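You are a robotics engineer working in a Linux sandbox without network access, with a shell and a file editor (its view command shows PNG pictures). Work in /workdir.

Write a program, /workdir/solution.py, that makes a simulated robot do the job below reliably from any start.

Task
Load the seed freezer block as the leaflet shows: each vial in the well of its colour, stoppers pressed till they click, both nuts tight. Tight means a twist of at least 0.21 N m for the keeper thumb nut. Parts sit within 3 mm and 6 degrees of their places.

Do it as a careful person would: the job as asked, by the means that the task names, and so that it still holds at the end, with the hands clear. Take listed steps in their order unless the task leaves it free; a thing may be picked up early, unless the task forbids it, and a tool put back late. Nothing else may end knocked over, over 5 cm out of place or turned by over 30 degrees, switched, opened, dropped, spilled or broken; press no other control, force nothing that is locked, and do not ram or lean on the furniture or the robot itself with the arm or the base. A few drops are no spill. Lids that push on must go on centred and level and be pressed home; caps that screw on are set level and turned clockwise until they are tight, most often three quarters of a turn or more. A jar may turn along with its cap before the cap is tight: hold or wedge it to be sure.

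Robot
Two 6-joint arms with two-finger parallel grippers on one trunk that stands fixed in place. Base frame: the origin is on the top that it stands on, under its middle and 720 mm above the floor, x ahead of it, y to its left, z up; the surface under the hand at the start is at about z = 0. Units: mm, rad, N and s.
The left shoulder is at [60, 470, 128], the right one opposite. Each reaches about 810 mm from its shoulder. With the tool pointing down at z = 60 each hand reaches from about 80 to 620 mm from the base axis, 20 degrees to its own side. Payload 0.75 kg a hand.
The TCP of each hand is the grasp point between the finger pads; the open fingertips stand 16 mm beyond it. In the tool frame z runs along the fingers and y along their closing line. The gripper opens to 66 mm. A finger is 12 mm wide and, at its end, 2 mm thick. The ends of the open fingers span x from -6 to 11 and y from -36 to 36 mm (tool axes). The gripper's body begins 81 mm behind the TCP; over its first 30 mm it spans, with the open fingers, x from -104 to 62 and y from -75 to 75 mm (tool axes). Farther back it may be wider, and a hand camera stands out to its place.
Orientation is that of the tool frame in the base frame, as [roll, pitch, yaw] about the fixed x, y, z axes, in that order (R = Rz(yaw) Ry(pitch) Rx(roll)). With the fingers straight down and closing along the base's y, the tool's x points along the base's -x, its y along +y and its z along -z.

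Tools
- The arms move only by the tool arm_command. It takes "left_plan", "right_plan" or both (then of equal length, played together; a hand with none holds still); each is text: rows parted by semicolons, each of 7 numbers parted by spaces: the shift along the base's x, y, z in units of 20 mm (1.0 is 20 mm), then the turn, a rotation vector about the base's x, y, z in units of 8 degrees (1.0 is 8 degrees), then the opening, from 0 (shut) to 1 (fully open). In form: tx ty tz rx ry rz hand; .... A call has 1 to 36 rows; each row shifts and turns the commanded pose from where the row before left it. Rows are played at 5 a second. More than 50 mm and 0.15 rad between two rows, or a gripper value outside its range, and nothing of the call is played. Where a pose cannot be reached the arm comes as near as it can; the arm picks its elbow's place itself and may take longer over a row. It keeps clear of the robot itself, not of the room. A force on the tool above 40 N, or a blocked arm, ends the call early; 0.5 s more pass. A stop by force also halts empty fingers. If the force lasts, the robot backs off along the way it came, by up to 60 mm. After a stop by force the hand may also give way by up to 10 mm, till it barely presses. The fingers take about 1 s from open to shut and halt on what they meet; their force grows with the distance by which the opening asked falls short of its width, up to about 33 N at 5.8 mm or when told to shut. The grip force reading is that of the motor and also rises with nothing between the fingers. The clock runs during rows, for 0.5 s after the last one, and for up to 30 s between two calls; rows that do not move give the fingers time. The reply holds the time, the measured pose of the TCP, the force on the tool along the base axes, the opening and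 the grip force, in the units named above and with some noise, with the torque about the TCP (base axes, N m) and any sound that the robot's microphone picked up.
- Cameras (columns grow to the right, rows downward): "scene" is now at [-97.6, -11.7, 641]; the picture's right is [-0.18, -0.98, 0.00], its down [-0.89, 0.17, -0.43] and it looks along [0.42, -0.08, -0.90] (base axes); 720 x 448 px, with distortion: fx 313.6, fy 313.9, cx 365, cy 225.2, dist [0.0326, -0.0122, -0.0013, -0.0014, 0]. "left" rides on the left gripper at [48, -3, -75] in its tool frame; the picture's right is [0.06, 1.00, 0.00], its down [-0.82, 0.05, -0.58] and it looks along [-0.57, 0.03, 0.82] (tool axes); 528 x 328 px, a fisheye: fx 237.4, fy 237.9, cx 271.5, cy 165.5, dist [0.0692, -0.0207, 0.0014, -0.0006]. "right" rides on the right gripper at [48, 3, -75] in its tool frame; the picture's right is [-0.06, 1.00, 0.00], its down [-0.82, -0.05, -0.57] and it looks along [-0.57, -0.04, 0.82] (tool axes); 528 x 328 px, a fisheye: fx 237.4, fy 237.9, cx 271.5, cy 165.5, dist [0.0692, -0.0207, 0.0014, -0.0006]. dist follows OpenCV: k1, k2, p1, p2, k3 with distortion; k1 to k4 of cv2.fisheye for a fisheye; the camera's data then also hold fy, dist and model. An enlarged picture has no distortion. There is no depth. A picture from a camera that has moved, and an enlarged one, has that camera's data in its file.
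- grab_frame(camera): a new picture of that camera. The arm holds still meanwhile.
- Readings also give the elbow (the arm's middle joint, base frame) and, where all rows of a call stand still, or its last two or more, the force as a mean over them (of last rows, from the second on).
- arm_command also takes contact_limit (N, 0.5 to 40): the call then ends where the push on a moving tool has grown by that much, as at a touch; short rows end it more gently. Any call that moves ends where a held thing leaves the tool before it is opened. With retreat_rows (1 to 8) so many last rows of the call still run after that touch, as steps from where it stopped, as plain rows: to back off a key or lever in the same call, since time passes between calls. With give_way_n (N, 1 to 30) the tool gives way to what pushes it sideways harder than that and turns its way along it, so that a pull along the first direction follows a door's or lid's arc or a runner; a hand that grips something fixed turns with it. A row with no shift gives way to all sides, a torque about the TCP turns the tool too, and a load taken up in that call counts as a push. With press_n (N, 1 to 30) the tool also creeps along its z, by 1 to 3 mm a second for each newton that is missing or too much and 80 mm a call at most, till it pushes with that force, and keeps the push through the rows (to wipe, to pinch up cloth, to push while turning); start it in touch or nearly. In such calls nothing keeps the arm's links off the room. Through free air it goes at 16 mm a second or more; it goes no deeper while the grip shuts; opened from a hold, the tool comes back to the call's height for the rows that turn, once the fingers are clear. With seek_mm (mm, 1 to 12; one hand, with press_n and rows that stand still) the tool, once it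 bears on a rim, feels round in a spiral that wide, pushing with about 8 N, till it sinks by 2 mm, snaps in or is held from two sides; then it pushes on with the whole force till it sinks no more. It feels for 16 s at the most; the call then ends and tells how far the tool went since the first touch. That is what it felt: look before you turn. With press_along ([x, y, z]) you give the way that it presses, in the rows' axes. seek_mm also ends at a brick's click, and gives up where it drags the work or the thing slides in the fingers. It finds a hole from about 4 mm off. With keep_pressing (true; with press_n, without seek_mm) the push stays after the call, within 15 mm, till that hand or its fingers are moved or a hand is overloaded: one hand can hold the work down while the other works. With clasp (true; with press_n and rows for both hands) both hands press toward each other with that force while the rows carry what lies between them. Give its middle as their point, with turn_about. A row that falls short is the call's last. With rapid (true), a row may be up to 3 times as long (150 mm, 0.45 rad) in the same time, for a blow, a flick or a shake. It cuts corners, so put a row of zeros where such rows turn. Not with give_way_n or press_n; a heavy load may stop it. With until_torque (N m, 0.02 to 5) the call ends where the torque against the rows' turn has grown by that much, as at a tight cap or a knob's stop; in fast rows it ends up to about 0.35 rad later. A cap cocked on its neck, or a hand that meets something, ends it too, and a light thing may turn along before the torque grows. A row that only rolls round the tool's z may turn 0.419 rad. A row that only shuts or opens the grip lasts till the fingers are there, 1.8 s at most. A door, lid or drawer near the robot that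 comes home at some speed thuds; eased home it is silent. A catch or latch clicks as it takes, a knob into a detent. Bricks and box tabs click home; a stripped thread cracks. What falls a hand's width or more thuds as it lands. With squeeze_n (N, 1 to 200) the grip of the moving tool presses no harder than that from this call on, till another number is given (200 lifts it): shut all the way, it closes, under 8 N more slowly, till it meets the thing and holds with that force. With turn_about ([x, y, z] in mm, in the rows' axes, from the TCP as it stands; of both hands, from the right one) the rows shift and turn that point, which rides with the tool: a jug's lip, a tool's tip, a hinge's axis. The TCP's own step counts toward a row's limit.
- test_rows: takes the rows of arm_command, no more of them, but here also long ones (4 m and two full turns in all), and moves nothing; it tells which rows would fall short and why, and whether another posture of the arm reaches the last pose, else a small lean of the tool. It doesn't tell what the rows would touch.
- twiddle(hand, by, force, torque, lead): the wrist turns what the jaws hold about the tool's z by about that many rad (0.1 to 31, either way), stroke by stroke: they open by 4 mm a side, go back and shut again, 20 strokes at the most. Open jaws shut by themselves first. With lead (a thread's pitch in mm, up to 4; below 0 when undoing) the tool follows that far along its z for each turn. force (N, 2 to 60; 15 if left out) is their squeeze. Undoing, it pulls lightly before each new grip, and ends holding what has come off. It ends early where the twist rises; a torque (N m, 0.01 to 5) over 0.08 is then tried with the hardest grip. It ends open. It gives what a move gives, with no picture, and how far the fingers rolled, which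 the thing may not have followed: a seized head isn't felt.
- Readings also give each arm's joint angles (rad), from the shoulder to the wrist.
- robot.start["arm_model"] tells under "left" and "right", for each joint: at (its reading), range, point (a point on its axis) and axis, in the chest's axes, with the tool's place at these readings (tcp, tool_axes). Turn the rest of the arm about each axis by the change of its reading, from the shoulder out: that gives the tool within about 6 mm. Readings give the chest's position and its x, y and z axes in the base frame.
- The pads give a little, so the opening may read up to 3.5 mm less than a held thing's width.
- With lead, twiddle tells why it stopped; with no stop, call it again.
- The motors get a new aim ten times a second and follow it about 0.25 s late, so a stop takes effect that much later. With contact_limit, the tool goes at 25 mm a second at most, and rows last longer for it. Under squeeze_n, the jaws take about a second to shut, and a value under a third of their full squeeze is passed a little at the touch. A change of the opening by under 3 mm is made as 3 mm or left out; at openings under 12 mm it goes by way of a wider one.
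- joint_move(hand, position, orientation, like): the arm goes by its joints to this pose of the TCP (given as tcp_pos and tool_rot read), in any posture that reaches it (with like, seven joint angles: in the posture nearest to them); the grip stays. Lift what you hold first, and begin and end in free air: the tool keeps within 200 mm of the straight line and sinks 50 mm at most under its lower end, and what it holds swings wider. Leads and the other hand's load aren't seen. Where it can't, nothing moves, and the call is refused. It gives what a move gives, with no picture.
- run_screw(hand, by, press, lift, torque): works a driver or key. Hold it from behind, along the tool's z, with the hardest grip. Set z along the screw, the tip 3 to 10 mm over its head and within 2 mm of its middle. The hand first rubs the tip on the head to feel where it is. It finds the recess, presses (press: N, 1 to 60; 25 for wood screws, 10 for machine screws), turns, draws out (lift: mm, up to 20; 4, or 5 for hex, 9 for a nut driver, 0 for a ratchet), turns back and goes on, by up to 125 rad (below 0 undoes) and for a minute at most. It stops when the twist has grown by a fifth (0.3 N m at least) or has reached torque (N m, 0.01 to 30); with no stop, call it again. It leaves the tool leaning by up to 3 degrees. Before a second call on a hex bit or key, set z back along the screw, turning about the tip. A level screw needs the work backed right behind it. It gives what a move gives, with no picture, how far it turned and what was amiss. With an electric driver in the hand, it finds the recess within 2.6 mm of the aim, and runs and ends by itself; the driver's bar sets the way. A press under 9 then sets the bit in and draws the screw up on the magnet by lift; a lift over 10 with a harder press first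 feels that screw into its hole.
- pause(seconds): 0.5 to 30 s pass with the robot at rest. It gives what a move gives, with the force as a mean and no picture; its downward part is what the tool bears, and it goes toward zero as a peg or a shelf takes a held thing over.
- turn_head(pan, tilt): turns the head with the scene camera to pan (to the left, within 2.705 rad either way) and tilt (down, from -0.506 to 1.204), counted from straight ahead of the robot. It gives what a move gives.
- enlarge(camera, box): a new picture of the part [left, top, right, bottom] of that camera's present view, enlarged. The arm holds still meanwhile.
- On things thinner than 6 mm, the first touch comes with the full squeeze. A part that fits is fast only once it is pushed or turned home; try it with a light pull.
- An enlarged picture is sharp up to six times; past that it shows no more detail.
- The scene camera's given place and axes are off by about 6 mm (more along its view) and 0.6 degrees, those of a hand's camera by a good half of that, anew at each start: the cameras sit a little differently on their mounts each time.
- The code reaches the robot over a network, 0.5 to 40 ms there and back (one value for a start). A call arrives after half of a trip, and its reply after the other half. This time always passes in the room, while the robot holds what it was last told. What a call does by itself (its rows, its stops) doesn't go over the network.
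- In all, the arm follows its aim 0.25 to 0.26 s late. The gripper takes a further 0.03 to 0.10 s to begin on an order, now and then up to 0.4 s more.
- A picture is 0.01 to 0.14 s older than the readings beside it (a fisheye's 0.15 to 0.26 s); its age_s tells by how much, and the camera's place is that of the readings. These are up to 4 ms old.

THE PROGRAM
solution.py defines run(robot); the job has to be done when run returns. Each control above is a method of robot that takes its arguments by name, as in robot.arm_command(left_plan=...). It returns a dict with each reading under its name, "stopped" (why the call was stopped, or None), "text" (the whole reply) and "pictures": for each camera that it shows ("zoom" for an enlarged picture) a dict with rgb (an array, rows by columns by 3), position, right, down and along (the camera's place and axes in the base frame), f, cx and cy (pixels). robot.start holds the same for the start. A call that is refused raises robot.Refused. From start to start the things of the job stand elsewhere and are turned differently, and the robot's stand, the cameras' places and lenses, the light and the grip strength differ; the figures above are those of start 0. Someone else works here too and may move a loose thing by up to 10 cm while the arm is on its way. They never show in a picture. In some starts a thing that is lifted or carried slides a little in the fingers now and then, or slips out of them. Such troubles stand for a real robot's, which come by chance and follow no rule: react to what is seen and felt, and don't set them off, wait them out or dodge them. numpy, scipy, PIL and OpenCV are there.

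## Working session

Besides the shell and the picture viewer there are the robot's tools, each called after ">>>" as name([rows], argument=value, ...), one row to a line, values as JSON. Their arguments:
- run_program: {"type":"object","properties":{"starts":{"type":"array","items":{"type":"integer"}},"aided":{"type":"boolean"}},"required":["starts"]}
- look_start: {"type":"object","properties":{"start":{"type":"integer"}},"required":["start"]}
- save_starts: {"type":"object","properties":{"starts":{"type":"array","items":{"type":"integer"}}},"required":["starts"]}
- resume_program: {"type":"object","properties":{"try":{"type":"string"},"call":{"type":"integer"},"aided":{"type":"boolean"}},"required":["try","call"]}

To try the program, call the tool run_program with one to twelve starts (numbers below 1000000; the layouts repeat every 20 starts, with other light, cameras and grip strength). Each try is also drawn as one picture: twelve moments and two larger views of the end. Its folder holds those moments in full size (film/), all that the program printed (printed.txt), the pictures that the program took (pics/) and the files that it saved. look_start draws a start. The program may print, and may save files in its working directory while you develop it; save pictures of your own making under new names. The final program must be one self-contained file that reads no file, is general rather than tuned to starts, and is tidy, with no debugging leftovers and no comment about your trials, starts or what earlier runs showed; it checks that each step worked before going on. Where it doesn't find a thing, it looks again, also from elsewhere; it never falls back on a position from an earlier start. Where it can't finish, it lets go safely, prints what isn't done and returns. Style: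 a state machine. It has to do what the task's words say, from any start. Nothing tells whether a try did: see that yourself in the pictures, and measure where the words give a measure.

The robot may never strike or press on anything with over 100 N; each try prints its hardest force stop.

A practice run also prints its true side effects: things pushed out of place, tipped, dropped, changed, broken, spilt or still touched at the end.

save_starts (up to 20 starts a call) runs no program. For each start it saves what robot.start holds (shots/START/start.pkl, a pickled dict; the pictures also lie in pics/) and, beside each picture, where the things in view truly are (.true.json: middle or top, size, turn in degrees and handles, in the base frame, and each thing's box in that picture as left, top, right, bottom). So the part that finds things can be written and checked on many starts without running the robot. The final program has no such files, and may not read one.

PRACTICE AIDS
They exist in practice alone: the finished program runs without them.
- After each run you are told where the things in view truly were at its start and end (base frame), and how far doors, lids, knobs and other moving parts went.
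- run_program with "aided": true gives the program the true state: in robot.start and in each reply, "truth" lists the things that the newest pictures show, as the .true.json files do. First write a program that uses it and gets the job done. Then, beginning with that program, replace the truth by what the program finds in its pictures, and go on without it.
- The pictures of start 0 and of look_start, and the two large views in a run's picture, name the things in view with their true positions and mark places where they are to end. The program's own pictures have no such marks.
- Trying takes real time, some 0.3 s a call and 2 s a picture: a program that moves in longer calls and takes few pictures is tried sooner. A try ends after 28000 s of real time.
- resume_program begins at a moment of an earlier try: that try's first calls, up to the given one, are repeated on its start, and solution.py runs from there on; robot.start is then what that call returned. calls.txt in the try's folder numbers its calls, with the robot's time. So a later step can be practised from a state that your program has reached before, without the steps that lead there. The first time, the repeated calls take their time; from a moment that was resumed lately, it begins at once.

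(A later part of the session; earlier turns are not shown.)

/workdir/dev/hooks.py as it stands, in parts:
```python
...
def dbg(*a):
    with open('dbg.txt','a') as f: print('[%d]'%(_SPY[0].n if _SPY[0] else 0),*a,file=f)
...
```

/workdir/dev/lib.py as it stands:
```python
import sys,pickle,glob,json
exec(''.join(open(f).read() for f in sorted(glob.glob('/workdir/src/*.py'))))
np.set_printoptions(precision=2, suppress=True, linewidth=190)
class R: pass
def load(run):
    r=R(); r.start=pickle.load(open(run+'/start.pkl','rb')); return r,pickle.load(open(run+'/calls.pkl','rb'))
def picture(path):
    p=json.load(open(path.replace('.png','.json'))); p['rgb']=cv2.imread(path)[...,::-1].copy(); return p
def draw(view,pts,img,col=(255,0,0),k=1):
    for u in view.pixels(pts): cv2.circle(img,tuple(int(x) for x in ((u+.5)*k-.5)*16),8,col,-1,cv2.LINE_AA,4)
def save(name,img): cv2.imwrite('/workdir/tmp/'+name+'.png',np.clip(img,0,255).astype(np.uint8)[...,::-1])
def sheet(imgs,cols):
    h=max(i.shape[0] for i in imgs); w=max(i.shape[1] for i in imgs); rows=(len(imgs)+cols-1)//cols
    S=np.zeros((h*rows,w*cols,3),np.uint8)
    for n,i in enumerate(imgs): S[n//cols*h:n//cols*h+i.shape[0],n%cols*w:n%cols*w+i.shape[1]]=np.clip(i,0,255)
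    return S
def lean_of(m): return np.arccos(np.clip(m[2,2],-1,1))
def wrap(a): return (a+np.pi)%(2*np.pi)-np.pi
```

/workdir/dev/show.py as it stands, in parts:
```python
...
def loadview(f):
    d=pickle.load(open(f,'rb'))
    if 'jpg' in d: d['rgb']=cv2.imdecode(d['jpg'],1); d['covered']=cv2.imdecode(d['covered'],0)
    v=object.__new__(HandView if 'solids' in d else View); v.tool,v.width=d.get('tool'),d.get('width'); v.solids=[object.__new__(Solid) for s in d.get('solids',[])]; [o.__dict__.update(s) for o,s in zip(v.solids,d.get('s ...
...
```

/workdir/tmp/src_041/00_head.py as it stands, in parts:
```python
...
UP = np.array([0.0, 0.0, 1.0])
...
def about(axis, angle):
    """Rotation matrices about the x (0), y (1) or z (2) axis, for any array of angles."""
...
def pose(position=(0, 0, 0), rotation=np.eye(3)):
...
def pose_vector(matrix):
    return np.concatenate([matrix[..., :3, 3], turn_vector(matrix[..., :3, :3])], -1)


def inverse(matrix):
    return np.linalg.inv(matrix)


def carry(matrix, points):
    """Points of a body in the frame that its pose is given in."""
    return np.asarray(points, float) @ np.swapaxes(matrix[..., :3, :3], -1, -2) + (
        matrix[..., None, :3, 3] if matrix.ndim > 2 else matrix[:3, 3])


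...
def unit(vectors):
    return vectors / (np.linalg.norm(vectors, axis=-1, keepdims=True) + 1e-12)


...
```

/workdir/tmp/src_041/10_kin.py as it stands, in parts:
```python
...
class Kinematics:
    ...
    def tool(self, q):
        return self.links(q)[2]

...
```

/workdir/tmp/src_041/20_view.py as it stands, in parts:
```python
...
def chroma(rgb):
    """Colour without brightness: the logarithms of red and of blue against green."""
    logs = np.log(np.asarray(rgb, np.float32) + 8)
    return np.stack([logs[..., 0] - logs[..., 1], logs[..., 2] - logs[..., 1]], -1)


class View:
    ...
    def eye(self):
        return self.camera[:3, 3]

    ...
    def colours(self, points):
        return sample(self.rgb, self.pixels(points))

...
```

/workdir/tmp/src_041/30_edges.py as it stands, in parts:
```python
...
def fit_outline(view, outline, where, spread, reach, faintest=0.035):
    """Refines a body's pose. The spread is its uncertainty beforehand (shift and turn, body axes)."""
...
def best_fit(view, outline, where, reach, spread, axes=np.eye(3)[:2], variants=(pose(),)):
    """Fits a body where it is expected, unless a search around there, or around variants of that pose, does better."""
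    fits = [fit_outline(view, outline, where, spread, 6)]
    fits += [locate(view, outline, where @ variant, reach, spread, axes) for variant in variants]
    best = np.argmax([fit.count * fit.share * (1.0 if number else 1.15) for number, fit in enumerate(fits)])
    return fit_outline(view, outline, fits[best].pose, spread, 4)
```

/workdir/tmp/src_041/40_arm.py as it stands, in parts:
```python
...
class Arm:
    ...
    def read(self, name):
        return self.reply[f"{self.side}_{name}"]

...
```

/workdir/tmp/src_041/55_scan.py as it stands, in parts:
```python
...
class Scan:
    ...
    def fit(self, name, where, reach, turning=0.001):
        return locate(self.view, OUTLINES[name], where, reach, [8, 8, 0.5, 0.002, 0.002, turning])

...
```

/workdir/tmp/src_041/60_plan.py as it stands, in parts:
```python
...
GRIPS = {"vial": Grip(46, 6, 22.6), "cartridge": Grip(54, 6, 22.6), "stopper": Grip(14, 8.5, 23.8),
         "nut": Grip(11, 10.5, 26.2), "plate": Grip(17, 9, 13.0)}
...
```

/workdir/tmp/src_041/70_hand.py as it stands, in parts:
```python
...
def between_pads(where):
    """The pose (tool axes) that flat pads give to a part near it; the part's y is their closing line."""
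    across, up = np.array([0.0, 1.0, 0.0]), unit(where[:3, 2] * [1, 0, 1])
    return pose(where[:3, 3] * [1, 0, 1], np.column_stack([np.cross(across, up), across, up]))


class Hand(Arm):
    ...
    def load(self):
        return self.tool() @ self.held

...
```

```bash
cd /workdir && cat dev/slides.py; python3 - <<'EOF'
import pickle
C={c[0]:c for c in pickle.load(open('runs/041_start82/calls.pkl','rb'))}
for n in (609,610,611,612,613):
    c=C[n]; print(n,c[1],str(c[2])[:100]); print('   ',c[3]['text'][:900].replace('\n',' | '))
EOF
python3 dev/slides.py runs/03[1379]_* runs/041_* | cut -c1-220
```

```text
import sys,re,numpy as np
for f in sys.argv[1:]:
    st=''
    for l in open(f+'/dbg.txt'):
        if '==' in l: st=l.split('t=')[0].split('== ')[1]
        m=re.search(r'chg \[([^\]]*)\]',l)
        if m:
            c=np.array(m.group(1).split(),float)
            if np.linalg.norm(c[:3])>2.6 or np.abs(c[3:]).max()>3: print(f[5:],st,l.strip()[:140])
609 enlarge {'camera': 'left', 'box': [143, 0, 427, 290]}
    1.39 times; it has an f, cx and cy of its own
610 arm_command {'left_plan': '0 0 0 0 0 0 0.0000; 0 0 0 0 0 0 0.0000'}
    t: 736.1 | left_tcp_pos: [178.8, -38.0, 24.8] | left_tool_rot: [-3.077, 0.009, 1.555] | left_wrist_force: [-0.1, 1.9, 6.1] | left_mean force: [-0.07, 3.61, 5.0] | left_torque: [0.01, -0.03, -0.01] | left_grip_width: 13.2 | left_grip_force: 33.0 | left_joint angles: [1.316, 0.7, 0.0, 1.192, 0.068, 1.26, -0.293] | left_elbow: [120.0, 239.0, 318.9] | right_tcp_pos: [294.0, -472.2, 231.5] | right_tool_rot: [-3.107, 0.021, -3.112] | right_wrist_force: [6.6, 0.0, 0.8] | right_mean force: [6.54, 0.38, 0.68] | right_torque: [0.02, -0.13, 0.05] | right_grip_width: 26.2 | right_grip_force: 0.0 | right_joint angles: [0.021, -0.428, 0.0, 1.981, -0.033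, 1.569, -0.01] | right_elbow: [-10.1, -470.9, 425.9] | left joints allow a turn about the tool's z of: [2.618, -3.316] | chest position: [0.0, 0.0, 128.1] | chest axes: [[1.0, 0.0, 0.0], [0.0, 1.0, 0.0], [0.0, 0.0, 1.0]] | head pan, tilt: [-0.002, 1.002] | stops so far: 1, the hardest at 43 N
611 arm_command {'left_plan': '0.04331 -0.18699 1.23325 -0.24982 -0.06090 0.00916 0.00000; -0.01093 0.01836 0.37131 
    t: 738.8 | left_tcp_pos: [175.5, -36.6, 120.4] | left_tool_rot: [-3.067, -0.002, 1.538] | left_wrist_force: [0.8, -3.0, 1.3] | left_torque: [0.28, 0.21, -0.07] | left_grip_width: 0.0 | left_grip_force: 25.7 | left_joint angles: [1.319, 0.628, 0.0, 0.997, 0.072, 1.541, -0.29] | left_elbow: [116.1, 253.0, 336.1] | right_tcp_pos: [293.7, -472.2, 231.5] | right_tool_rot: [-3.107, 0.021, -3.112] | right_wrist_force: [-2.6, -0.4, -2.9] | right_torque: [0.04, -0.24, 0.01] | right_grip_width: 26.2 | right_grip_force: 0.1 | right_joint angles: [0.019, -0.428, 0.0, 1.981, -0.033, 1.569, -0.01] | right_elbow: [-10.1, -470.9, 425.9] | left joints allow a turn about the tool's z of: [2.618, -3.316] | chest position: [0.0, 0.0, 128.1] | chest axes: [[1.0, 0.0, 0.0], [0.0, 1.0, 0.0], [0.0, 0.0, 1.0]] | head pan, tilt: [-0.002, 1.002] | stops so far: 1, the hardest at 43 N | stopped in row 9 (left hand): the held thing left the tool; the commande
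612 arm_command {'left_plan': '0 0 0 0 0 0 0.3939; 0 0 0 0 0 0 0.3939'}
    t: 740.1 | left_tcp_pos: [175.6, -36.8, 119.9] | left_tool_rot: [-3.067, 0.0, 1.538] | left_wrist_force: [4.1, -14.2, 4.5] | left_mean force: [3.03, -11.64, 4.13] | left_torque: [0.28, 0.18, -0.02] | left_grip_width: 26.0 | left_grip_force: 0.0 | left_joint angles: [1.319, 0.628, 0.0, 0.998, 0.072, 1.538, -0.29] | left_elbow: [116.1, 253.0, 336.1] | right_tcp_pos: [293.8, -472.2, 231.6] | right_tool_rot: [-3.107, 0.021, -3.112] | right_wrist_force: [-3.9, 0.3, -2.9] | right_mean force: [-2.78, -0.38, -2.58] | right_torque: [0.05, -0.21, 0.02] | right_grip_width: 26.2 | right_grip_force: 0.0 | right_joint angles: [0.019, -0.428, 0.0, 1.981, -0.033, 1.569, -0.01] | right_elbow: [-10.1, -470.9, 425.9] | left joints allow a turn about the tool's z of: [2.618, -3.316] | chest position: [0.0, 0.0, 128.1] | chest axes: [[1.0, 0.0, 0.0], [0.0, 1.0, 0.0], [0.0, 0.0, 1.0]] | head pan, tilt: [-0.002, 1.002] | stops so far: 1, the hardest at 43
613 arm_command {'left_plan': '-0.01812 0.00193 0.48694 -0.06398 -0.00402 -0.01673 0.39394; -0.00573 0.02129 0.49431
    t: 741.6 | left_tcp_pos: [175.4, -35.6, 147.0] | left_tool_rot: [-3.065, -0.005, 1.531] | left_wrist_force: [-3.8, 9.4, -7.7] | left_torque: [-0.3, -0.14, 0.05] | left_grip_width: 26.0 | left_grip_force: 0.1 | left_joint angles: [1.319, 0.627, 0.0, 0.911, 0.072, 1.632, -0.29] | left_elbow: [116.1, 253.0, 336.1] | right_tcp_pos: [293.8, -472.2, 231.6] | right_tool_rot: [-3.107, 0.021, -3.112] | right_wrist_force: [-2.4, -0.3, -2.0] | right_torque: [0.02, -0.21, 0.04] | right_grip_width: 26.2 | right_grip_force: 0.1 | right_joint angles: [0.019, -0.428, 0.0, 1.981, -0.035, 1.569, -0.01] | right_elbow: [-10.1, -470.9, 425.9] | left joints allow a turn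 about the tool's z of: [2.618, -3.316] | chest position: [0.0, 0.0, 128.1] | chest axes: [[1.0, 0.0, 0.0], [0.0, 1.0, 0.0], [0.0, 0.0, 1.0]] | head pan, tilt: [-0.002, 1.002] | stops so far: 1, the hardest at 43 N
031_start1 grasp the purple vial's stopper  [261]   load stopper chg [ 1.5   0.1  -2.2  -0.13 -0.93] grip pt [ 1.67  0.13 10.82] lean 0.7 z 121.7 0.77 134 w 23.2
031_start19 insert the first nut  [555]   load nut chg [-2.14 -0.01  1.28 -0.2  12.9 ] grip pt [1.74 0.27 8.05] lean 13.1 z 122.8 0.97 134 w 25.7
031_start3 insert the first nut  [553]   load nut chg [-1.79  0.29  0.83  1.55 10.21] grip pt [ 2.07 -0.17 10.27] lean 10.6 z 120.4 0.99 137 w 26.2
033_start40 grasp the yellow vial's stopper  [430]   load stopper chg [ 2.32  0.01  0.12  0.3  -7.45] grip pt [ 2.31 -0.06  7.75] lean 7.0 z 121.3 0.83 138 w 23.1
033_start40 insert the yellow vial's stopper  [435]   load stopper chg [-1.51 -0.09  0.35 -0.22  7.21] grip pt [1.74 0.05 7.95] lean 7.5 z 86.5 0.94 161 w 23.8
033_start40 grasp the first nut  [676]   load nut chg [ 0.37 -0.53 -0.78 -3.87  0.24] grip pt [1.06 0.21 9.33] lean 4.3 z 108.1 1.00 137 w 26.2
033_start40 carry the first nut  [679]   load nut chg [-0.38  0.51 -3.71  2.65 -0.91] grip pt [ 1.62 -0.04 13.04] lean 1.5 z 118.6 0.83 114 w 28.0
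033_start40 grasp the first nut  [733]   load nut chg [ 0.52 -0.56 -1.54 -3.77 -0.48] grip pt [ 0.99  0.16 10.42] lean 3.6 z 107.0 0.98 134 w 27.3
033_start40 carry the first nut  [736]   load nut chg [ 1.55  0.45 -4.4   2.66 -1.44] grip pt [-0.33 -0.19 14.81] lean 1.8 z 118.0 0.85 116 w 26.9
033_start42 insert the purple vial's stopper  [281]   load stopper chg [ 0.06 -0.11  0.71 -0.18 -5.32] grip pt [ 1.2  -0.05  8.82] lean 5.7 z 87.4 0.79 137 w 22.9
033_start42 insert the first nut  [602]   load nut chg [-0.88  0.12  0.29  0.71  5.  ] grip pt [ 2.46 -0.12  9.38] lean 5.8 z 116.8 0.99 138 w 26.7
033_start42 insert the first nut  [609]   load nut chg [-0.74 -0.    0.26  0.09  4.12] grip pt [ 2.32 -0.15  9.19] lean 4.3 z 122.0 1.00 139 w 26.7
033_start42 grasp the first nut  [815]   load nut chg [ 1.14  0.45  0.06  3.26 -5.7 ] grip pt [ 2.9  -0.17 10.61] lean 3.9 z 105.8 0.99 137 w 27.0
033_start42 insert the first nut  [891]   load nut chg [-0.07  0.04  2.88  0.43 -1.07] grip pt [ 4.43 -0.15  6.6 ] lean 3.9 z 112.3 0.93 115 w 26.4
033_start44 insert the orange vial's stopper  [336]   load stopper chg [-3.88 -0.45  3.45 -0.35  3.24] grip pt [ 2.64 -0.13  8.28] lean 3.6 z 83.6 0.93 156 w 23.9
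033_start44 grasp the first nut  [922]   load nut chg [ 1.02  0.51 -0.91  2.83 -5.21] grip pt [ 2.39 -0.03 10.09] lean 3.4 z 102.6 1.00 139 w 26.8
033_start46 grasp the red vial's stopper  [410]   load stopper chg [ 2.29 -0.37 -1.84 -0.82 -0.94] grip pt [ 0.7  -0.17 10.67] lean 1.1 z 123.7 0.80 129 w 23.1
033_start46 carry the red vial's stopper  [412]   load stopper chg [ 0.72  0.15  0.02  0.34 -5.2 ] grip pt [ 1.24 -0.11 10.64] lean 5.6 z 129.6 0.86 149 w 23.1
033_start47 grasp the keeper plate  [565]   load plate chg [ 2.84 -0.25 -3.    0.41 -1.41] grip pt [ 0.39 -0.38 11.71] lean 1.1 z 111.2 0.66 116 w 13.3
033_start48 insert the first nut  [539]   load nut chg [ 0.28  0.2  -0.85  0.78 10.2 ] grip pt [-0.14  0.18 10.02] lean 10.7 z 117.9 0.60 83 w 27.0
033_start48 insert the first nut  [549]   load nut chg [-1.21  0.    0.32 -0.13  7.68] grip pt [-0.46  0.2   9.89] lean 8.3 z 121.3 0.50 70 w 27.0
033_start48 insert the first nut  [557]   load nut chg [-3.94 -0.3   1.8  -1.3   8.63] grip pt [0.86 0.15 7.39] lean 8.8 z 123.0 0.98 136 w 27.0
033_start49 insert the first nut  [595]   load nut chg [-1.64  0.21  1.1   1.39  8.88] grip pt [ 1.59 -0.16  8.3 ] lean 9.1 z 123.4 0.99 136 w 26.8
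033_start49 insert the first nut  [602]   load nut chg [-1.8   0.06  0.96  0.27 10.97] grip pt [ 1.18 -0.17  7.6 ] lean 10.8 z 123.7 0.98 136 w 26.8
033_start49 grasp the second nut  [855]   load nut chg [ 0.67 -0.67 -1.57 -2.97  3.47] grip pt [ 1.72 -0.1  13.18] lean 5.5 z 116.6 0.99 136 w 26.8
033_start54 grasp the yellow vial's stopper  [432]   load stopper chg [ 2.59 -0.02 -2.1   0.23 -1.38] grip pt [ 1.63 -0.08 10.3 ] lean 1.2 z 120.8 0.77 126 w 23.2
033_start54 insert the yellow vial's stopper  [437]   load stopper chg [-2.44  0.04  2.19 -0.11  2.5 ] grip pt [ 2.88 -0.05  8.38] lean 2.1 z 87.9 0.86 139 w 23.4
033_start54 grasp the second nut  [915]   load nut chg [ 1.04 -0.6  -0.63 -2.95 -4.51] grip pt [ 2.55 -0.03 11.34] lean 3.4 z 104.9 0.98 136 w 26.8
033_start55 recover the second nut  [817]   load nut chg [ 1.2   0.43 -0.77  2.65 -8.31] grip pt [ 2.27 -0.29 10.59] lean 8.6 z 123.0 0.99 137 w 25.9
033_start57 carry the blue vial  [206]   load vial chg [ 0.44 -0.47 -3.61 -0.64 -0.26] grip pt [ 1.84 -0.16  9.94] lean 1.0 z 122.6 0.87 103 w 22.3
033_start57 carry the orange vial's stopper  [312]   load stopper chg [ 2.04  0.02 -1.8  -0.63 -1.52] grip pt [ 0.63 -0.15 10.78] lean 1.3 z 120.6 0.88 144 w 23.0
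033_start57 insert the orange vial's stopper  [315]   load stopper chg [-1.92 -0.02  1.79 -0.06  1.5 ] grip pt [ 1.94 -0.16  8.81] lean 1.3 z 88.0 0.91 148 w 23.4
033_start57 carry the red vial's stopper  [382]   load stopper chg [ 1.39 -0.29 -0.56 -1.11 -5.49] grip pt [ 3.11 -0.03 11.92] lean 5.9 z 127.7 0.86 149 w 23.0
033_start57 insert the first nut  [549]   load nut chg [-0.99  0.06  0.57  0.54  4.77] grip pt [ 1.82 -0.22 10.52] lean 5.6 z 121.0 0.99 136 w 27.0
033_start57 insert the first nut  [559]   load nut chg [-1.2   0.04  0.51  0.19  6.71] grip pt [ 1.71 -0.23 10.09] lean 7.0 z 121.6 0.99 137 w 27.0
033_start57 insert the first nut  [566]   load nut chg [-2.02  0.17  0.85  0.87 11.99] grip pt [ 1.33 -0.24  9.55] lean 12.1 z 124.5 0.98 136 w 27.0
037_start41 insert the pink vial's stopper  [338]   load stopper chg [-2.18  0.05  2.1  -0.28  2.21] grip pt [ 1.48 -0.06  8.97] lean 2.0 z 89.4 0.85 140 w 23.2
037_start42 carry the yellow vial  [235]   load vial chg [ 0.79  0.45 -4.73  0.71 -0.92] grip pt [-1.4  -0.02 11.54] lean 0.6 z 123.4 0.83 70 w 22.6
037_start42 grasp the purple vial's stopper  [287]   load stopper chg [ 3.01 -0.06 -0.95 -0.43 -6.89] grip pt [ 1.51  0.04 10.03] lean 6.4 z 120.9 0.77 134 w 22.9
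037_start42 insert the purple vial's stopper  [299]   load stopper chg [-1.8  -0.13  1.14 -0.19  5.94] grip pt [ 2.39 -0.2   7.9 ] lean 5.7 z 65.1 0.90 145 w 23.9
037_start42 insert the first nut  [626]   load nut chg [-0.95  0.08  0.26  0.53  4.54] grip pt [ 2.13 -0.08  8.41] lean 5.0 z 106.5 0.99 138 w 26.7
037_start43 insert the purple vial's stopper  [313]   load stopper chg [-0.84 -0.15  0.14 -0.46  3.44] grip pt [ 1.43 -0.23  6.12] lean 3.4 z 64.5 0.91 138 w 24.2
037_start44 insert the orange vial's stopper  [326]   load stopper chg [-3.6  -0.37  3.33 -0.04  3.05] grip pt [ 3.58 -0.2   8.12] lean 2.3 z 65.6 0.98 158 w 24.0
037_start45 insert the purple vial  [76]   load vial chg [-4.21 -0.11  0.23 -0.2   5.96] grip pt [ 1.74 -0.2   5.49] lean 4.4 z 19.2 0.81 112 w 22.4
037_start45 insert the orange vial's stopper  [346]   load stopper chg [ 2.74 -0.37 -2.21  0.29 -2.44] grip pt [-0.62 -0.14 11.06] lean 2.4 z 85.8 0.79 131 w 22.8
037_start45 insert the orange vial's stopper  [359]   load stopper chg [-6.17  0.13  5.43 -0.29  3.97] grip pt [4.   0.06 5.17] lean 3.4 z 69.2 0.67 108 w 23.9
037_start45 insert the orange vial's stopper  [371]   load stopper chg [ 0.54 -0.02 -0.69  0.27  5.64] grip pt [1.9  0.14 6.53] lean 4.8 z 64.8 0.94 148 w 23.9
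037_start50 insert the green vial  [288]   load vial chg [-3.94  0.8  -8.39  0.43 11.75] grip pt [ 0.42  0.26 15.71] lean 11.7 z 0.7 0.57 58 w 22.4
037_start50 grasp the pink vial's stopper  [376]   load stopper chg [ 3.9   0.05 -3.07  0.11 -3.07] grip pt [ 0.34  0.02 11.47] lean 2.9 z 119.8 0.74 125 w 22.9
037_start50 insert the pink vial's stopper  [389]   load stopper chg [-3.3  -0.15  3.24 -0.51  3.03] grip pt [2.9  0.   7.48] lean 2.1 z 66.2 0.97 158 w 24.0
037_start52 insert the red vial  [193]   load vial chg [-2.07 -0.43  0.26 -0.57  3.12] grip pt [ 0.85 -0.02  3.26] lean 3.2 z 45.9 0.74 89 w 22.5
037_start52 insert the purple vial's stopper  [321]   load stopper chg [ 2.22  0.26  2.68  0.22 -5.09] grip pt [ 2.53 -0.02  8.78] lean 4.3 z 84.9 0.85 148 w 25.8
037_start52 insert the purple vial's stopper  [472]   load stopper chg [ 1.1  -0.07  1.47 -0.69 -3.67] grip pt [ 0.94 -0.26  0.88] lean 3.4 z 87.9 0.75 130 w 25.6
037_start52 insert the purple vial's stopper  [574]   load stopper chg [-0.66 -0.13  0.32 -0.32  6.08] grip pt [-0.48 -0.06 -1.37] lean 5.9 z 92.5 0.86 140 w 25.6
037_start53 insert the purple vial's stopper  [311]   load stopper chg [-1.65 -0.2   2.26  0.19  1.8 ] grip pt [2.35 0.27 9.99] lean 1.6 z 87.8 0.94 163 w 23.4
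037_start55 carry the yellow vial's stopper  [459]   load stopper chg [ 2.25 -0.13 -2.05  0.83 -1.96] grip pt [-0.15 -0.06 10.44] lean 2.6 z 126.0 0.75 129 w 23.0
037_start55 insert the yellow vial's stopper  [470]   load stopper chg [-3.12  0.16  3.13  0.03  2.86] grip pt [1.9  0.09 7.08] lean 2.7 z 66.2 0.95 155 w 23.9
039_start50 grasp the pink vial's stopper  [382]   load stopper chg [ 2.94 -0.04 -2.28 -0.23 -7.09] grip pt [1.73 0.01 9.58] lean 6.7 z 121.8 0.77 134 w 23.1
039_start50 insert the pink vial's stopper  [387]   load stopper chg [-1.51  0.01  1.54  0.33  3.44] grip pt [ 2.28 -0.09  8.49] lean 3.6 z 87.4 0.74 129 w 23.3
039_start50 insert the pink vial's stopper  [396]   load stopper chg [-1.31  0.04  1.3   0.22  3.61] grip pt [ 2.65 -0.11  7.2 ] lean 2.6 z 64.6 0.96 160 w 24.0
039_start50 carry the red vial's stopper  [413]   load stopper chg [ 3.29  0.16 -2.79  1.08 -3.11] grip pt [-0.1  -0.03 11.33] lean 3.2 z 121.9 0.74 125 w 22.9
039_start50 insert the red vial's stopper  [416]   load stopper chg [-3.09  0.02  2.96  0.1   2.86] grip pt [ 1.98 -0.06  8.16] lean 2.8 z 87.0 0.90 146 w 23.5
039_start50 carry the blue vial's stopper  [443]   load stopper chg [ 2.23 -0.33 -2.01 -0.37 -2.03] grip pt [ 0.12 -0.04 11.85] lean 2.2 z 122.5 0.72 122 w 22.9
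039_start50 insert the blue vial's stopper  [454]   load stopper chg [-3.54  0.    3.48  0.25  3.15] grip pt [ 2.55 -0.06  8.13] lean 2.2 z 66.1 0.94 153 w 24.0
039_start52 insert the second nut  [714]   load nut chg [-1.71 -0.15  0.68 -1.01 10.28] grip pt [ 2.66 -0.51  9.36] lean 10.1 z 109.8 0.99 137 w 25.9
039_start58 insert the purple vial  [78]   load vial chg [-3.06  0.17  0.1   0.29  4.14] grip pt [ 1.66 -0.1   5.77] lean 3.4 z 11.0 0.73 98 w 22.6
039_start58 grasp the blue vial's stopper  [442]   load stopper chg [ 2.01 -0.02 -1.65 -0.46 -1.29] grip pt [0.8  0.09 9.63] lean 1.0 z 116.4 0.87 145 w 23.3
039_start58 carry the blue vial's stopper  [445]   load stopper chg [ 0.95  0.11 -0.02  1.25 -6.35] grip pt [ 1.4  -0.11  9.66] lean 6.1 z 128.4 0.89 154 w 23.3
039_start58 insert the blue vial's stopper  [457]   load stopper chg [-2.5  -0.12  2.04 -1.34  7.04] grip pt [2.14 0.01 7.54] lean 7.0 z 66.4 0.97 159 w 24.1
039_start60 insert the keeper plate  [499]   load plate chg [-3.73  0.   -0.37  0.14  0.61] grip pt [3.94 0.06 8.6 ] lean 0.8 z 112.2 0.88 135 w 13.2
039_start64 carry the keeper plate  [710]   load plate chg [-0.09 -0.01 -6.49 -0.07  0.06] grip pt [ 3.11 -0.13 14.94] lean 0.6 z 121.4 0.90 139 w 13.3
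039_start66 grasp the cartridge  [151]   load cartridge chg [ 0.43  0.64  2.6   0.98 -1.21] grip pt [ 1.87 -0.29  5.11] lean 1.3 z 118.1 0.77 100 w 22.4
039_start66 insert the cartridge  [169]   load cartridge chg [ 4.33 -0.57  0.29 -0.78 -4.88] grip pt [ 2.12 -0.17  4.69] lean 4.5 z 40.3 0.85 111 w 22.4
039_start70 insert the green vial's stopper  [510]   load stopper chg [-1.17 -0.28  0.05  0.37  3.8 ] grip pt [ 2.96 -0.09  8.26] lean 3.8 z 82.7 0.98 135 w 23.7
039_start70 carry the keeper plate  [541]   load plate chg [-0.49  0.07 -6.35 -0.39  1.37] grip pt [ 4.13  0.04 13.48] lean 1.9 z 119.9 0.70 122 w 13.2
039_start71 carry the pink vial's stopper  [376]   load stopper chg [ 2.2  -0.03 -1.    0.33 -7.33] grip pt [ 0.64 -0.03 10.33] lean 7.6 z 124.8 0.76 133 w 23.0
039_start71 insert the pink vial's stopper  [390]   load stopper chg [-1.92  0.06  2.01  0.18  5.  ] grip pt [ 1.34 -0.07  8.65] lean 4.4 z 66.6 0.71 118 w 24.0
039_start71 insert the green vial's stopper  [547]   load stopper chg [ 0.56 -0.36 -0.43 -0.26  3.47] grip pt [ 0.6  -0.03  8.23] lean 3.0 z 64.6 0.95 140 w 24.0
039_start71 carry the keeper plate  [568]   load plate chg [ 3.68 -0.09 -6.51  0.07  0.06] grip pt [ 0.13  0.07 14.7 ] lean 0.6 z 123.4 0.81 137 w 13.4
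039_start71 insert the keeper plate  [581]   load plate chg [-3.56  0.04 -0.12 -0.02  0.81] grip pt [ 3.64  0.12 13.75] lean 1.4 z 108.2 0.88 148 w 13.4
039_start71 insert the first nut  [619]   load nut chg [-0.73 -0.07  0.34 -0.37  3.51] grip pt [ 1.77  0.26 10.66] lean 3.8 z 108.3 0.96 132 w 26.9
039_start77 grasp the purple vial's stopper  [300]   load stopper chg [ 1.72  0.04 -2.46  0.01 -1.04] grip pt [1.8  0.04 9.9 ] lean 1.0 z 120.0 0.83 146 w 23.0
039_start77 insert the purple vial's stopper  [313]   load stopper chg [-2.57 -0.13  3.19  0.45  2.95] grip pt [ 3.36 -0.15  7.25] lean 2.6 z 65.6 0.95 167 w 24.0
039_start77 grasp the orange vial's stopper  [333]   load stopper chg [ 3.05  0.13 -2.78  0.42 -2.15] grip pt [-1.09  0.02  9.18] lean 1.5 z 114.9 0.78 128 w 23.0
039_start77 insert the orange vial's stopper  [347]   load stopper chg [-3.26 -0.2   3.    0.2   2.54] grip pt [ 1.31 -0.26  5.78] lean 2.1 z 65.6 0.92 148 w 24.0
039_start77 carry the red vial's stopper  [400]   load stopper chg [ 2.94 -0.23 -2.39 -0.32 -2.52] grip pt [-1.44  0.07  8.72] lean 2.8 z 124.8 0.73 120 w 23.0
039_start77 insert the red vial's stopper  [411]   load stopper chg [-3.09 -0.19  2.84  0.35  2.38] grip pt [ 1.01 -0.18  5.2 ] lean 1.8 z 65.6 0.98 157 w 24.0
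039_start77 grasp the blue vial's stopper  [429]   load stopper chg [ 1.58  0.15 -3.21  0.28 -0.05] grip pt [0.68 0.08 9.79] lean 0.5 z 117.5 0.84 144 w 23.0
039_start77 insert the blue vial's stopper  [443]   load stopper chg [-1.4  -0.2   2.25  0.21  1.85] grip pt [ 2.25 -0.16  6.78] lean 1.1 z 66.0 0.96 165 w 24.0
039_start77 grasp the keeper plate  [533]   load plate chg [ 0.05 -0.13 -3.57  0.01  0.37] grip pt [ 3.93 -0.14 12.23] lean 0.8 z 116.2 0.85 145 w 13.4
039_start79 carry the second nut  [623]   load nut chg [ 0.32 -0.14  1.35 -0.33 -3.61] grip pt [ 2.21 -0.32 10.93] lean 3.9 z 127.6 0.82 98 w 26.1
041_start81 carry the second nut  [641]   load nut chg [-0.46 -0.07 -3.44 -0.33 -0.93] grip pt [ 4.73 -0.11 11.71] lean 0.8 z 122.2 0.99 138 w 25.7
041_start82 insert the purple vial  [77]   load vial chg [ 0.14 -0.28 -3.45 -0.37 -0.17] grip pt [2.96 0.07 8.36] lean 0.4 z 31.5 0.78 97 w 22.5
041_start82 grasp the purple vial's stopper  [310]   load stopper chg [ 2.22 -0.18 -0.27 -0.   -5.49] grip pt [ 1.08 -0.18  6.96] lean 4.9 z 119.4 0.75 126 w 23.1
041_start82 insert the purple vial's stopper  [319]   load stopper chg [ 4.57  0.1   3.18  0.35 -3.05] grip pt [-3.63  0.11  5.13] lean 3.7 z 65.6 0.71 125 w 23.9
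041_start82 carry the red vial's stopper  [412]   load stopper chg [ 0.56 -0.06 -4.01  1.5  -0.5 ] grip pt [ 3.75 -0.31 12.65] lean 1.2 z 121.3 0.76 130 w 23.1
041_start82 insert the red vial's stopper  [415]   load stopper chg [ 3.42  0.2  -2.13 -1.03 -2.55] grip pt [ 1.74  0.17 15.54] lean 3.1 z 87.9 0.74 127 w 23.1
041_start82 insert the red vial's stopper  [426]   load stopper chg [-3.4  -0.15  2.58  0.13  2.49] grip pt [ 3.76 -0.01 12.33] lean 3.0 z 65.8 0.95 149 w 23.9
041_start82 insert the keeper plate  [655]   load plate chg [ 1.75 -0.04 -2.06 -0.85  3.01] grip pt [ 1.38  0.15 12.04] lean 3.2 z 81.8 0.72 101 w 13.2
041_start83 insert the purple vial  [69]   load vial chg [-2.45 -0.54 -0.05 -0.75  3.65] grip pt [1.23 0.16 3.98] lean 2.7 z 19.8 0.79 108 w 22.4
041_start83 insert the orange vial's stopper  [354]   load stopper chg [-0.77 -0.05 -1.39 -0.12  3.03] grip pt [ 2.14 -0.09  9.08] lean 2.6 z 64.6 0.97 149 w 24.0
041_start83 grasp the blue vial's stopper  [434]   load stopper chg [ 3.09 -0.   -2.54  1.08 -2.07] grip pt [-0.1  -0.27 10.78] lean 2.7 z 124.8 0.86 143 w 23.1
041_start83 carry the blue vial's stopper  [436]   load stopper chg [-0.61 -0.13  1.25 -2.1  -3.83] grip pt [1.3  0.09 9.4 ] lean 4.3 z 125.1 0.82 143 w 23.1
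041_start83 insert the blue vial's stopper  [439]   load stopper chg [-2.    0.33  1.37  2.37  6.35] grip pt [ 1.69 -0.13  8.1 ] lean 6.8 z 86.8 0.91 149 w 23.8
041_start84 insert the red vial's stopper  [448]   load stopper chg [-0.92  0.36  0.47 -0.2   3.39] grip pt [2.19 0.11 6.63] lean 3.5 z 65.2 0.94 137 w 24.0
041_start84 insert the blue vial's stopper  [468]   load stopper chg [ 0.31 -0.12  0.59 -0.53 -5.49] grip pt [1.5  0.1  9.06] lean 5.8 z 87.4 0.93 162 w 23.1
041_start86 grasp the blue vial's stopper  [444]   load stopper chg [ 2.27 -0.41 -2.8  -0.26 -1.33] grip pt [-0.61 -0.35 10.41] lean 0.6 z 116.5 0.80 135 w 22.9
041_start86 insert the blue vial's stopper  [461]   load stopper chg [-2.28 -0.14  2.22 -0.27  1.82] grip pt [ 1.27 -0.27  7.32] lean 1.4 z 65.8 0.98 160 w 23.9
041_start89 insert the pink vial's stopper  [355]   load stopper chg [-0.08 -0.08 -0.24  0.52  3.89] grip pt [1.03 0.06 7.68] lean 3.3 z 64.5 0.83 124 w 23.9
041_start89 insert the green vial's stopper  [502]   load stopper chg [ 0.22  0.11 -0.24 -0.34  3.46] grip pt [0.86 0.08 8.31] lean 2.8 z 64.4 0.83 123 w 23.9
041_start94 insert the green vial  [273]   load vial chg [ 4.03  0.11 -1.65  0.2  -1.06] grip pt [1.27 0.17 8.95] lean 1.6 z 7.6 0.68 62 w 22.4
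041_start95 carry the pink vial's stopper  [377]   load stopper chg [ 1.84 -0.11 -2.99 -0.3  -1.21] grip pt [ 2.77 -0.2  11.39] lean 1.6 z 125.9 0.65 113 w 23.0
041_start95 carry the yellow vial's stopper  [462]   load stopper chg [ 2.15 -0.32 -1.83 -0.05 -2.04] grip pt [-0.86 -0.34 11.81] lean 1.8 z 126.7 0.75 124 w 23.0
041_start95 insert the yellow vial's stopper  [474]   load stopper chg [-4.03 -0.04  3.78 -0.15  3.63] grip pt [ 1.58 -0.33  8.21] lean 3.1 z 66.1 0.97 157 w 24.0
041_start98 carry the pink vial's stopper  [355]   load stopper chg [ 1.58  0.05 -2.1  -0.09 -2.09] grip pt [2.15 0.09 9.4 ] lean 2.3 z 125.2 0.80 139 w 22.9
041_start98 grasp the keeper plate  [513]   load plate chg [ 2.27  0.1  -1.27 -0.19  1.99] grip pt [-0.98  0.16  7.96] lean 2.8 z 113.9 0.73 115 w 13.3
041_start98 insert the keeper plate  [525]   load plate chg [-2.34  0.01  1.55  0.23  0.19] grip pt [1.34 0.06 6.2 ] lean 1.4 z 107.2 0.73 115 w 13.3
```

```bash
cd /workdir && cat dev/show.py; python3 dev/show.py 420 3 runs/039_start77/v_0333_load.pkl runs/039_start77/v_0347_load.pkl runs/039_start77/v_0400_load.pkl runs/041_start83/v_0434_load.pkl runs/041_start95/v_0462_load.pkl runs/041_start82/v_0415_load.pkl
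```

```text
exec(open('/workdir/dev/lib.py').read())
def loadview(f):
    d=pickle.load(open(f,'rb'))
    if 'jpg' in d: d['rgb']=cv2.imdecode(d['jpg'],1); d['covered']=cv2.imdecode(d['covered'],0)
    v=object.__new__(HandView if 'solids' in d else View); v.tool,v.width=d.get('tool'),d.get('width'); v.solids=[object.__new__(Solid) for s in d.get('solids',[])]; [o.__dict__.update(s) for o,s in zip(v.solids,d.get('solids',[]))]; v.rgb=d['rgb'].astype(np.float32); v.f=d['f']; v.centre=d['centre']; v.camera=d['camera']; v.covered=d['covered']; v.size=np.array(v.rgb.shape[1::-1]); return v,d
def overlay(f,size=400):
    v,d=loadview(f); k=size/v.size[0]; img=cv2.resize(d['rgb'],None,fx=k,fy=k,interpolation=cv2.INTER_AREA if k<1 else cv2.INTER_CUBIC)
    img=(255*(img/255.)**.7).astype(np.uint8)
    cs,_=cv2.findContours(cv2.resize(v.covered,img.shape[1::-1],interpolation=cv2.INTER_NEAREST),cv2.RETR_LIST,cv2.CHAIN_APPROX_SIMPLE); cv2.drawContours(img,cs,-1,(255,255,0),1)
    if 'fit' in d:
        o={**OUTLINES,'rings':rings_outline,'stud':stud_outline}.get(d['kind'],block_outline); rows,px,n=outline_in_view(v,o,d['fit']); P=carry(d['fit'],rows[:,:3]); sh=v.shows(P); off,st=find_edges(v,px,n,rows[:,6:],1.5); ok=(st>.035)&(np.abs(off)<2); draw(v,P[sh&ok],img,(0,255,0),k); draw(v,P[sh&~ok],img,(255,0,0),k)
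    for P in d.get('marks',[]): draw(v,P,img,(0,255,255),k)
    cv2.putText(img,f.split('/')[-1][2:-4],(3,14),0,.45,(255,255,255),1)
    return img
if __name__=='__main__':
    size,cols=int(sys.argv[1]),int(sys.argv[2])
    save('a',sheet([overlay(f,size) for f in sys.argv[3:]],cols))
```

View /workdir/tmp/a.png

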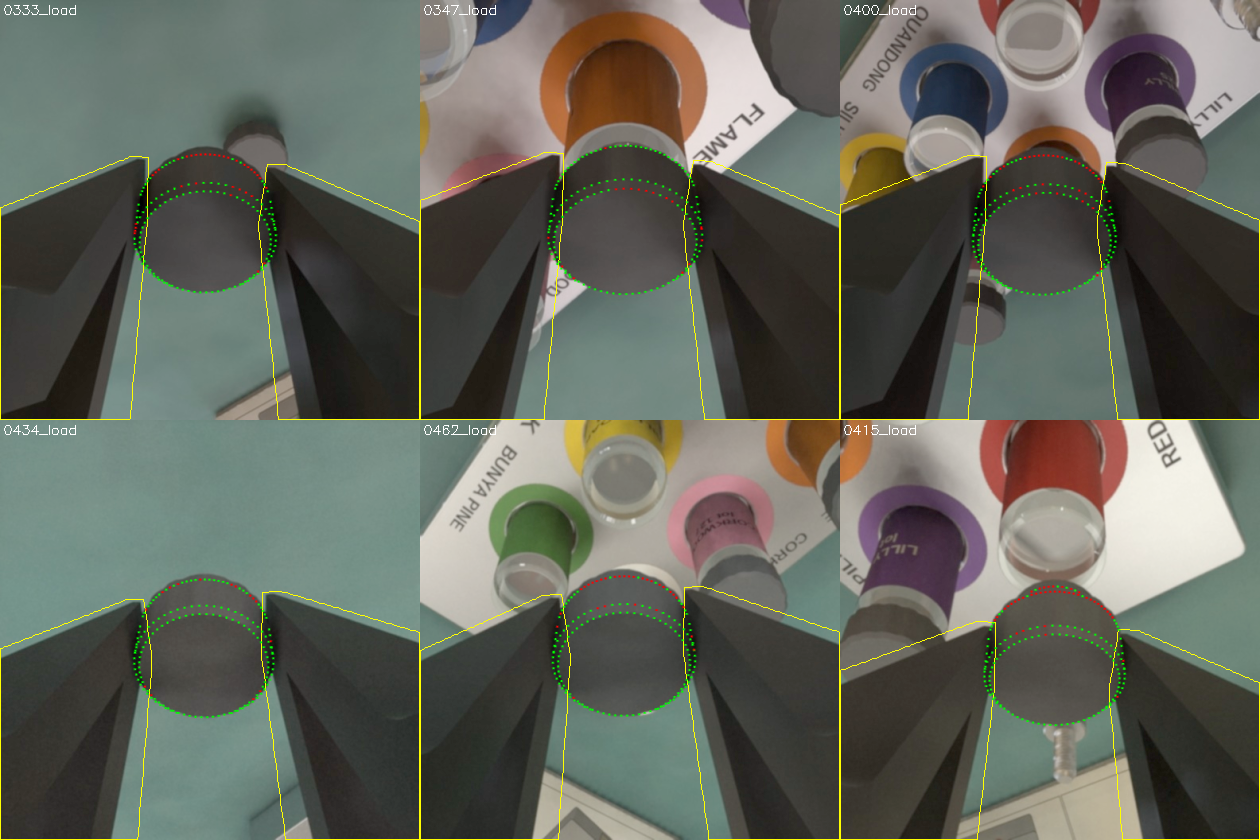

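```bash
cd /workdir && cat > dev/t30.py <<'EOF'
exec(open('/workdir/dev/show.py').read().split("if __name__")[0])
import re
def episodes(kind,runs):
    for run in runs:
        ep=None; st=''
        for l in open(run+'/dbg.txt'):
            if ' == ' in l: st=l.split(' == ')[1].split()[0]
            m=re.match(r'\[(\d+)\]   load '+kind,l)
            if m:
                f='%s/v_%04d_load.pkl'%(run,int(m.group(1)))
                if st=='grasp':
                    if ep: yield ep
                    ep=[]
                if ep is not None: ep.append((st,f))
        if ep: yield ep
RUNS=sorted(glob.glob('/workdir/runs/039_*')+glob.glob('/workdir/runs/041_*'))
if __name__=='__main__':
  out=[]
  for ep in episodes('stopper',RUNS):
    v,d=loadview(ep[0][1]); W=d['where']; eye=carry(inverse(W),v.eye); u=unit(eye*[1,1,0]); E=np.array([np.hypot(*eye[:2]),eye[2]])
    s=np.arange(-4,22,0.05); P=carry(W,s[:,None]*u+0*UP); c=v.colours(P[None])[0]; ch=chroma(c)[:,0]
    # slide so that the far edge of the top agrees
    s2=np.arange(-22,-4,0.05); c2=chroma(v.colours(carry(W,s2[:,None]*u+19*UP)[None])[0])[:,0]
    g=ndimage.gaussian_filter1d(ch,3,order=1); g2=ndimage.gaussian_filter1d(c2,3,order=1)
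    if abs(ch[0]-ch[-1])<0.15: continue
    out.append((np.arctan2(*E),s[np.abs(g).argmax()],s2[np.abs(g2).argmax()],*E))
  out=np.array(sorted(out))
  for k in range(0,len(out),10):
    o=out[k:k+10]; m=np.median(o,0); a=m[0]
    r=lambda z: np.median(o[:,1]+(o[:,3]-o[:,1])*z/o[:,4])
    print('ang %.2f  r at z0 %.2f (sd %.2f) z1 %.2f z2 %.2f z3 %.2f z8.9 %.2f  far top %.2f'%(a,m[1],o[:,1].std(),r(1),r(2),r(3),r(8.9),m[2]))
EOF
python3 dev/t30.py
```

```text
ang 0.37  r at z0 9.70 (sd 1.61) z1 10.00 z2 10.30 z3 10.61 z8.9 12.43  far top -11.95
ang 0.44  r at z0 9.17 (sd 0.54) z1 9.54 z2 9.91 z3 10.27 z8.9 12.45  far top -11.72
ang 0.45  r at z0 8.82 (sd 0.30) z1 9.22 z2 9.62 z3 10.01 z8.9 12.35  far top -11.82
ang 0.46  r at z0 8.87 (sd 0.23) z1 9.28 z2 9.68 z3 10.09 z8.9 12.48  far top -11.82
ang 0.47  r at z0 8.62 (sd 0.22) z1 9.04 z2 9.46 z3 9.87 z8.9 12.35  far top -11.60
ang 0.52  r at z0 8.12 (sd 0.62) z1 8.61 z2 9.10 z3 9.59 z8.9 12.52  far top -11.77
ang 0.57  r at z0 7.82 (sd 0.30) z1 8.38 z2 8.94 z3 9.50 z8.9 12.80  far top -11.47
ang 0.58  r at z0 7.65 (sd 0.41) z1 8.22 z2 8.79 z3 9.35 z8.9 12.70  far top -11.47
ang 0.59  r at z0 7.65 (sd 0.41) z1 8.24 z2 8.82 z3 9.41 z8.9 12.82  far top -11.45
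ang 0.60  r at z0 7.40 (sd 0.28) z1 8.00 z2 8.60 z3 9.20 z8.9 12.76  far top -11.75
ang 0.69  r at z0 7.27 (sd 1.95) z1 8.00 z2 8.72 z3 9.44 z8.9 13.69  far top -12.07
ang 0.72  r at z0 7.10 (sd 0.59) z1 7.89 z2 8.68 z3 9.47 z8.9 14.13  far top -11.87
ang 0.74  r at z0 7.60 (sd 1.34) z1 8.43 z2 9.25 z3 10.08 z8.9 14.86  far top -11.35
ang 0.82  r at z0 6.87 (sd 0.42) z1 7.87 z2 8.85 z3 9.82 z8.9 15.57  far top -12.92
ang 0.88  r at z0 6.42 (sd 4.34) z1 7.51 z2 8.65 z3 9.81 z8.9 16.59  far top -11.92
ang 1.03  r at z0 5.67 (sd 0.63) z1 7.19 z2 8.88 z3 10.57 z8.9 20.07  far top -11.90
```

```bash
cd /workdir && cat > dev/t31.py <<'EOF'
exec(open('/workdir/dev/t30.py').read().replace("if __name__=='__main__':","if 0:"))
import os
def dataset(kind):
    D=[]
    for ep in episodes(kind,RUNS):
        v,d=loadview(ep[0][1]); ref=inverse(v.tool)@d['where']; seen=0
        for st,f in ep:
            if st=='insert':
                seen+=1
                if seen>1: break
            elif st not in('grasp','carry'): break
            D.append((f,ref))
    return D
def sight(v,name,kind,held,outline,spread=None):
    where=v.tool@between_pads(held); pivot,plane=pose(GRIPS[kind].height*UP),v.tool[:3,[0,2]].T
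    spread=spread or [3,0.8,3,0.015,0.05,0.015 if kind=='plate' else 0.001]
    variants=pivot@pose(rotation=about(1,(0,-0.06,0.06)))@inverse(pivot)
    return best_fit(v,outline,where,5,spread,plane,variants)
def evaluate(label,D,kind,fn):
    E=[]
    for f,ref in D:
        v,d=loadview(f); fit=fn(v,d,ref); e=pose_vector(inverse(ref)@inverse(v.tool)@fit.pose); eye=carry(inverse(fit.pose),v.eye)
        E.append((*e[:5]*[1,1,1,57,57],fit.share,np.arctan2(np.hypot(*eye[:2]),eye[2])))
    E=np.array(E); print('%-22s'%label,'med',np.median(E[:,:6],0),'rms',np.sqrt((E[:,:5]**2).mean(0)),'x>1.5:',(np.abs(E[:,0])>1.5).sum(),'tilt>4:',(np.abs(E[:,4])>4).sum(),'of',len(E),'minshare %.2f'%E[:,5].min(),flush=True)
    return E
if __name__=='__main__':
    D=dataset('stopper')[::2]
    E=evaluate('now',D,'stopper',lambda v,d,ref:sight(v,'stopper','stopper',ref,stopper_outline))
    for lo,hi in ((0,.5),(.5,.62),(.62,.75),(.75,2)):
        m=(E[:,6]>lo)&(E[:,6]<=hi); print(lo,m.sum(),np.median(E[m,:6],0),E[m,:5].std(0))
    evaluate('narrow only',D,'stopper',lambda v,d,ref:fit_outline(v,stopper_outline,v.tool@ref,[3,.8,3,.015,.05,.001],2))
EOF
time python3 dev/t31.py
```

```text
now                    med [ 0.19 -0.04 -0.26 -0.06  0.48  0.86] rms [0.87 0.19 0.83 0.5  1.11] x>1.5: 16 tilt>4: 3 of 242 minshare 0.74
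0 84 [ 0.37  0.02 -0.44 -0.04  0.18  0.88] [0.54 0.2  0.6  0.41 0.89]
0.5 67 [ 0.71 -0.03 -0.62 -0.17  0.09  0.84] [0.76 0.17 0.67 0.47 1.14]
0.62 35 [-0.38 -0.11  0.21 -0.11  1.31  0.84] [0.52 0.16 0.92 0.63 0.37]
0.75 56 [-0.44 -0.08  0.33  0.1   1.16  0.86] [0.81 0.18 0.46 0.52 0.62]
narrow only            med [ 0.03 -0.02 -0.1  -0.08  0.39  0.83] rms [0.61 0.13 0.5  0.34 1.16] x>1.5: 4 tilt>4: 1 of 242 minshare 0.42
real	0m33.917s
user	0m33.924s
sys	0m0.055s
```

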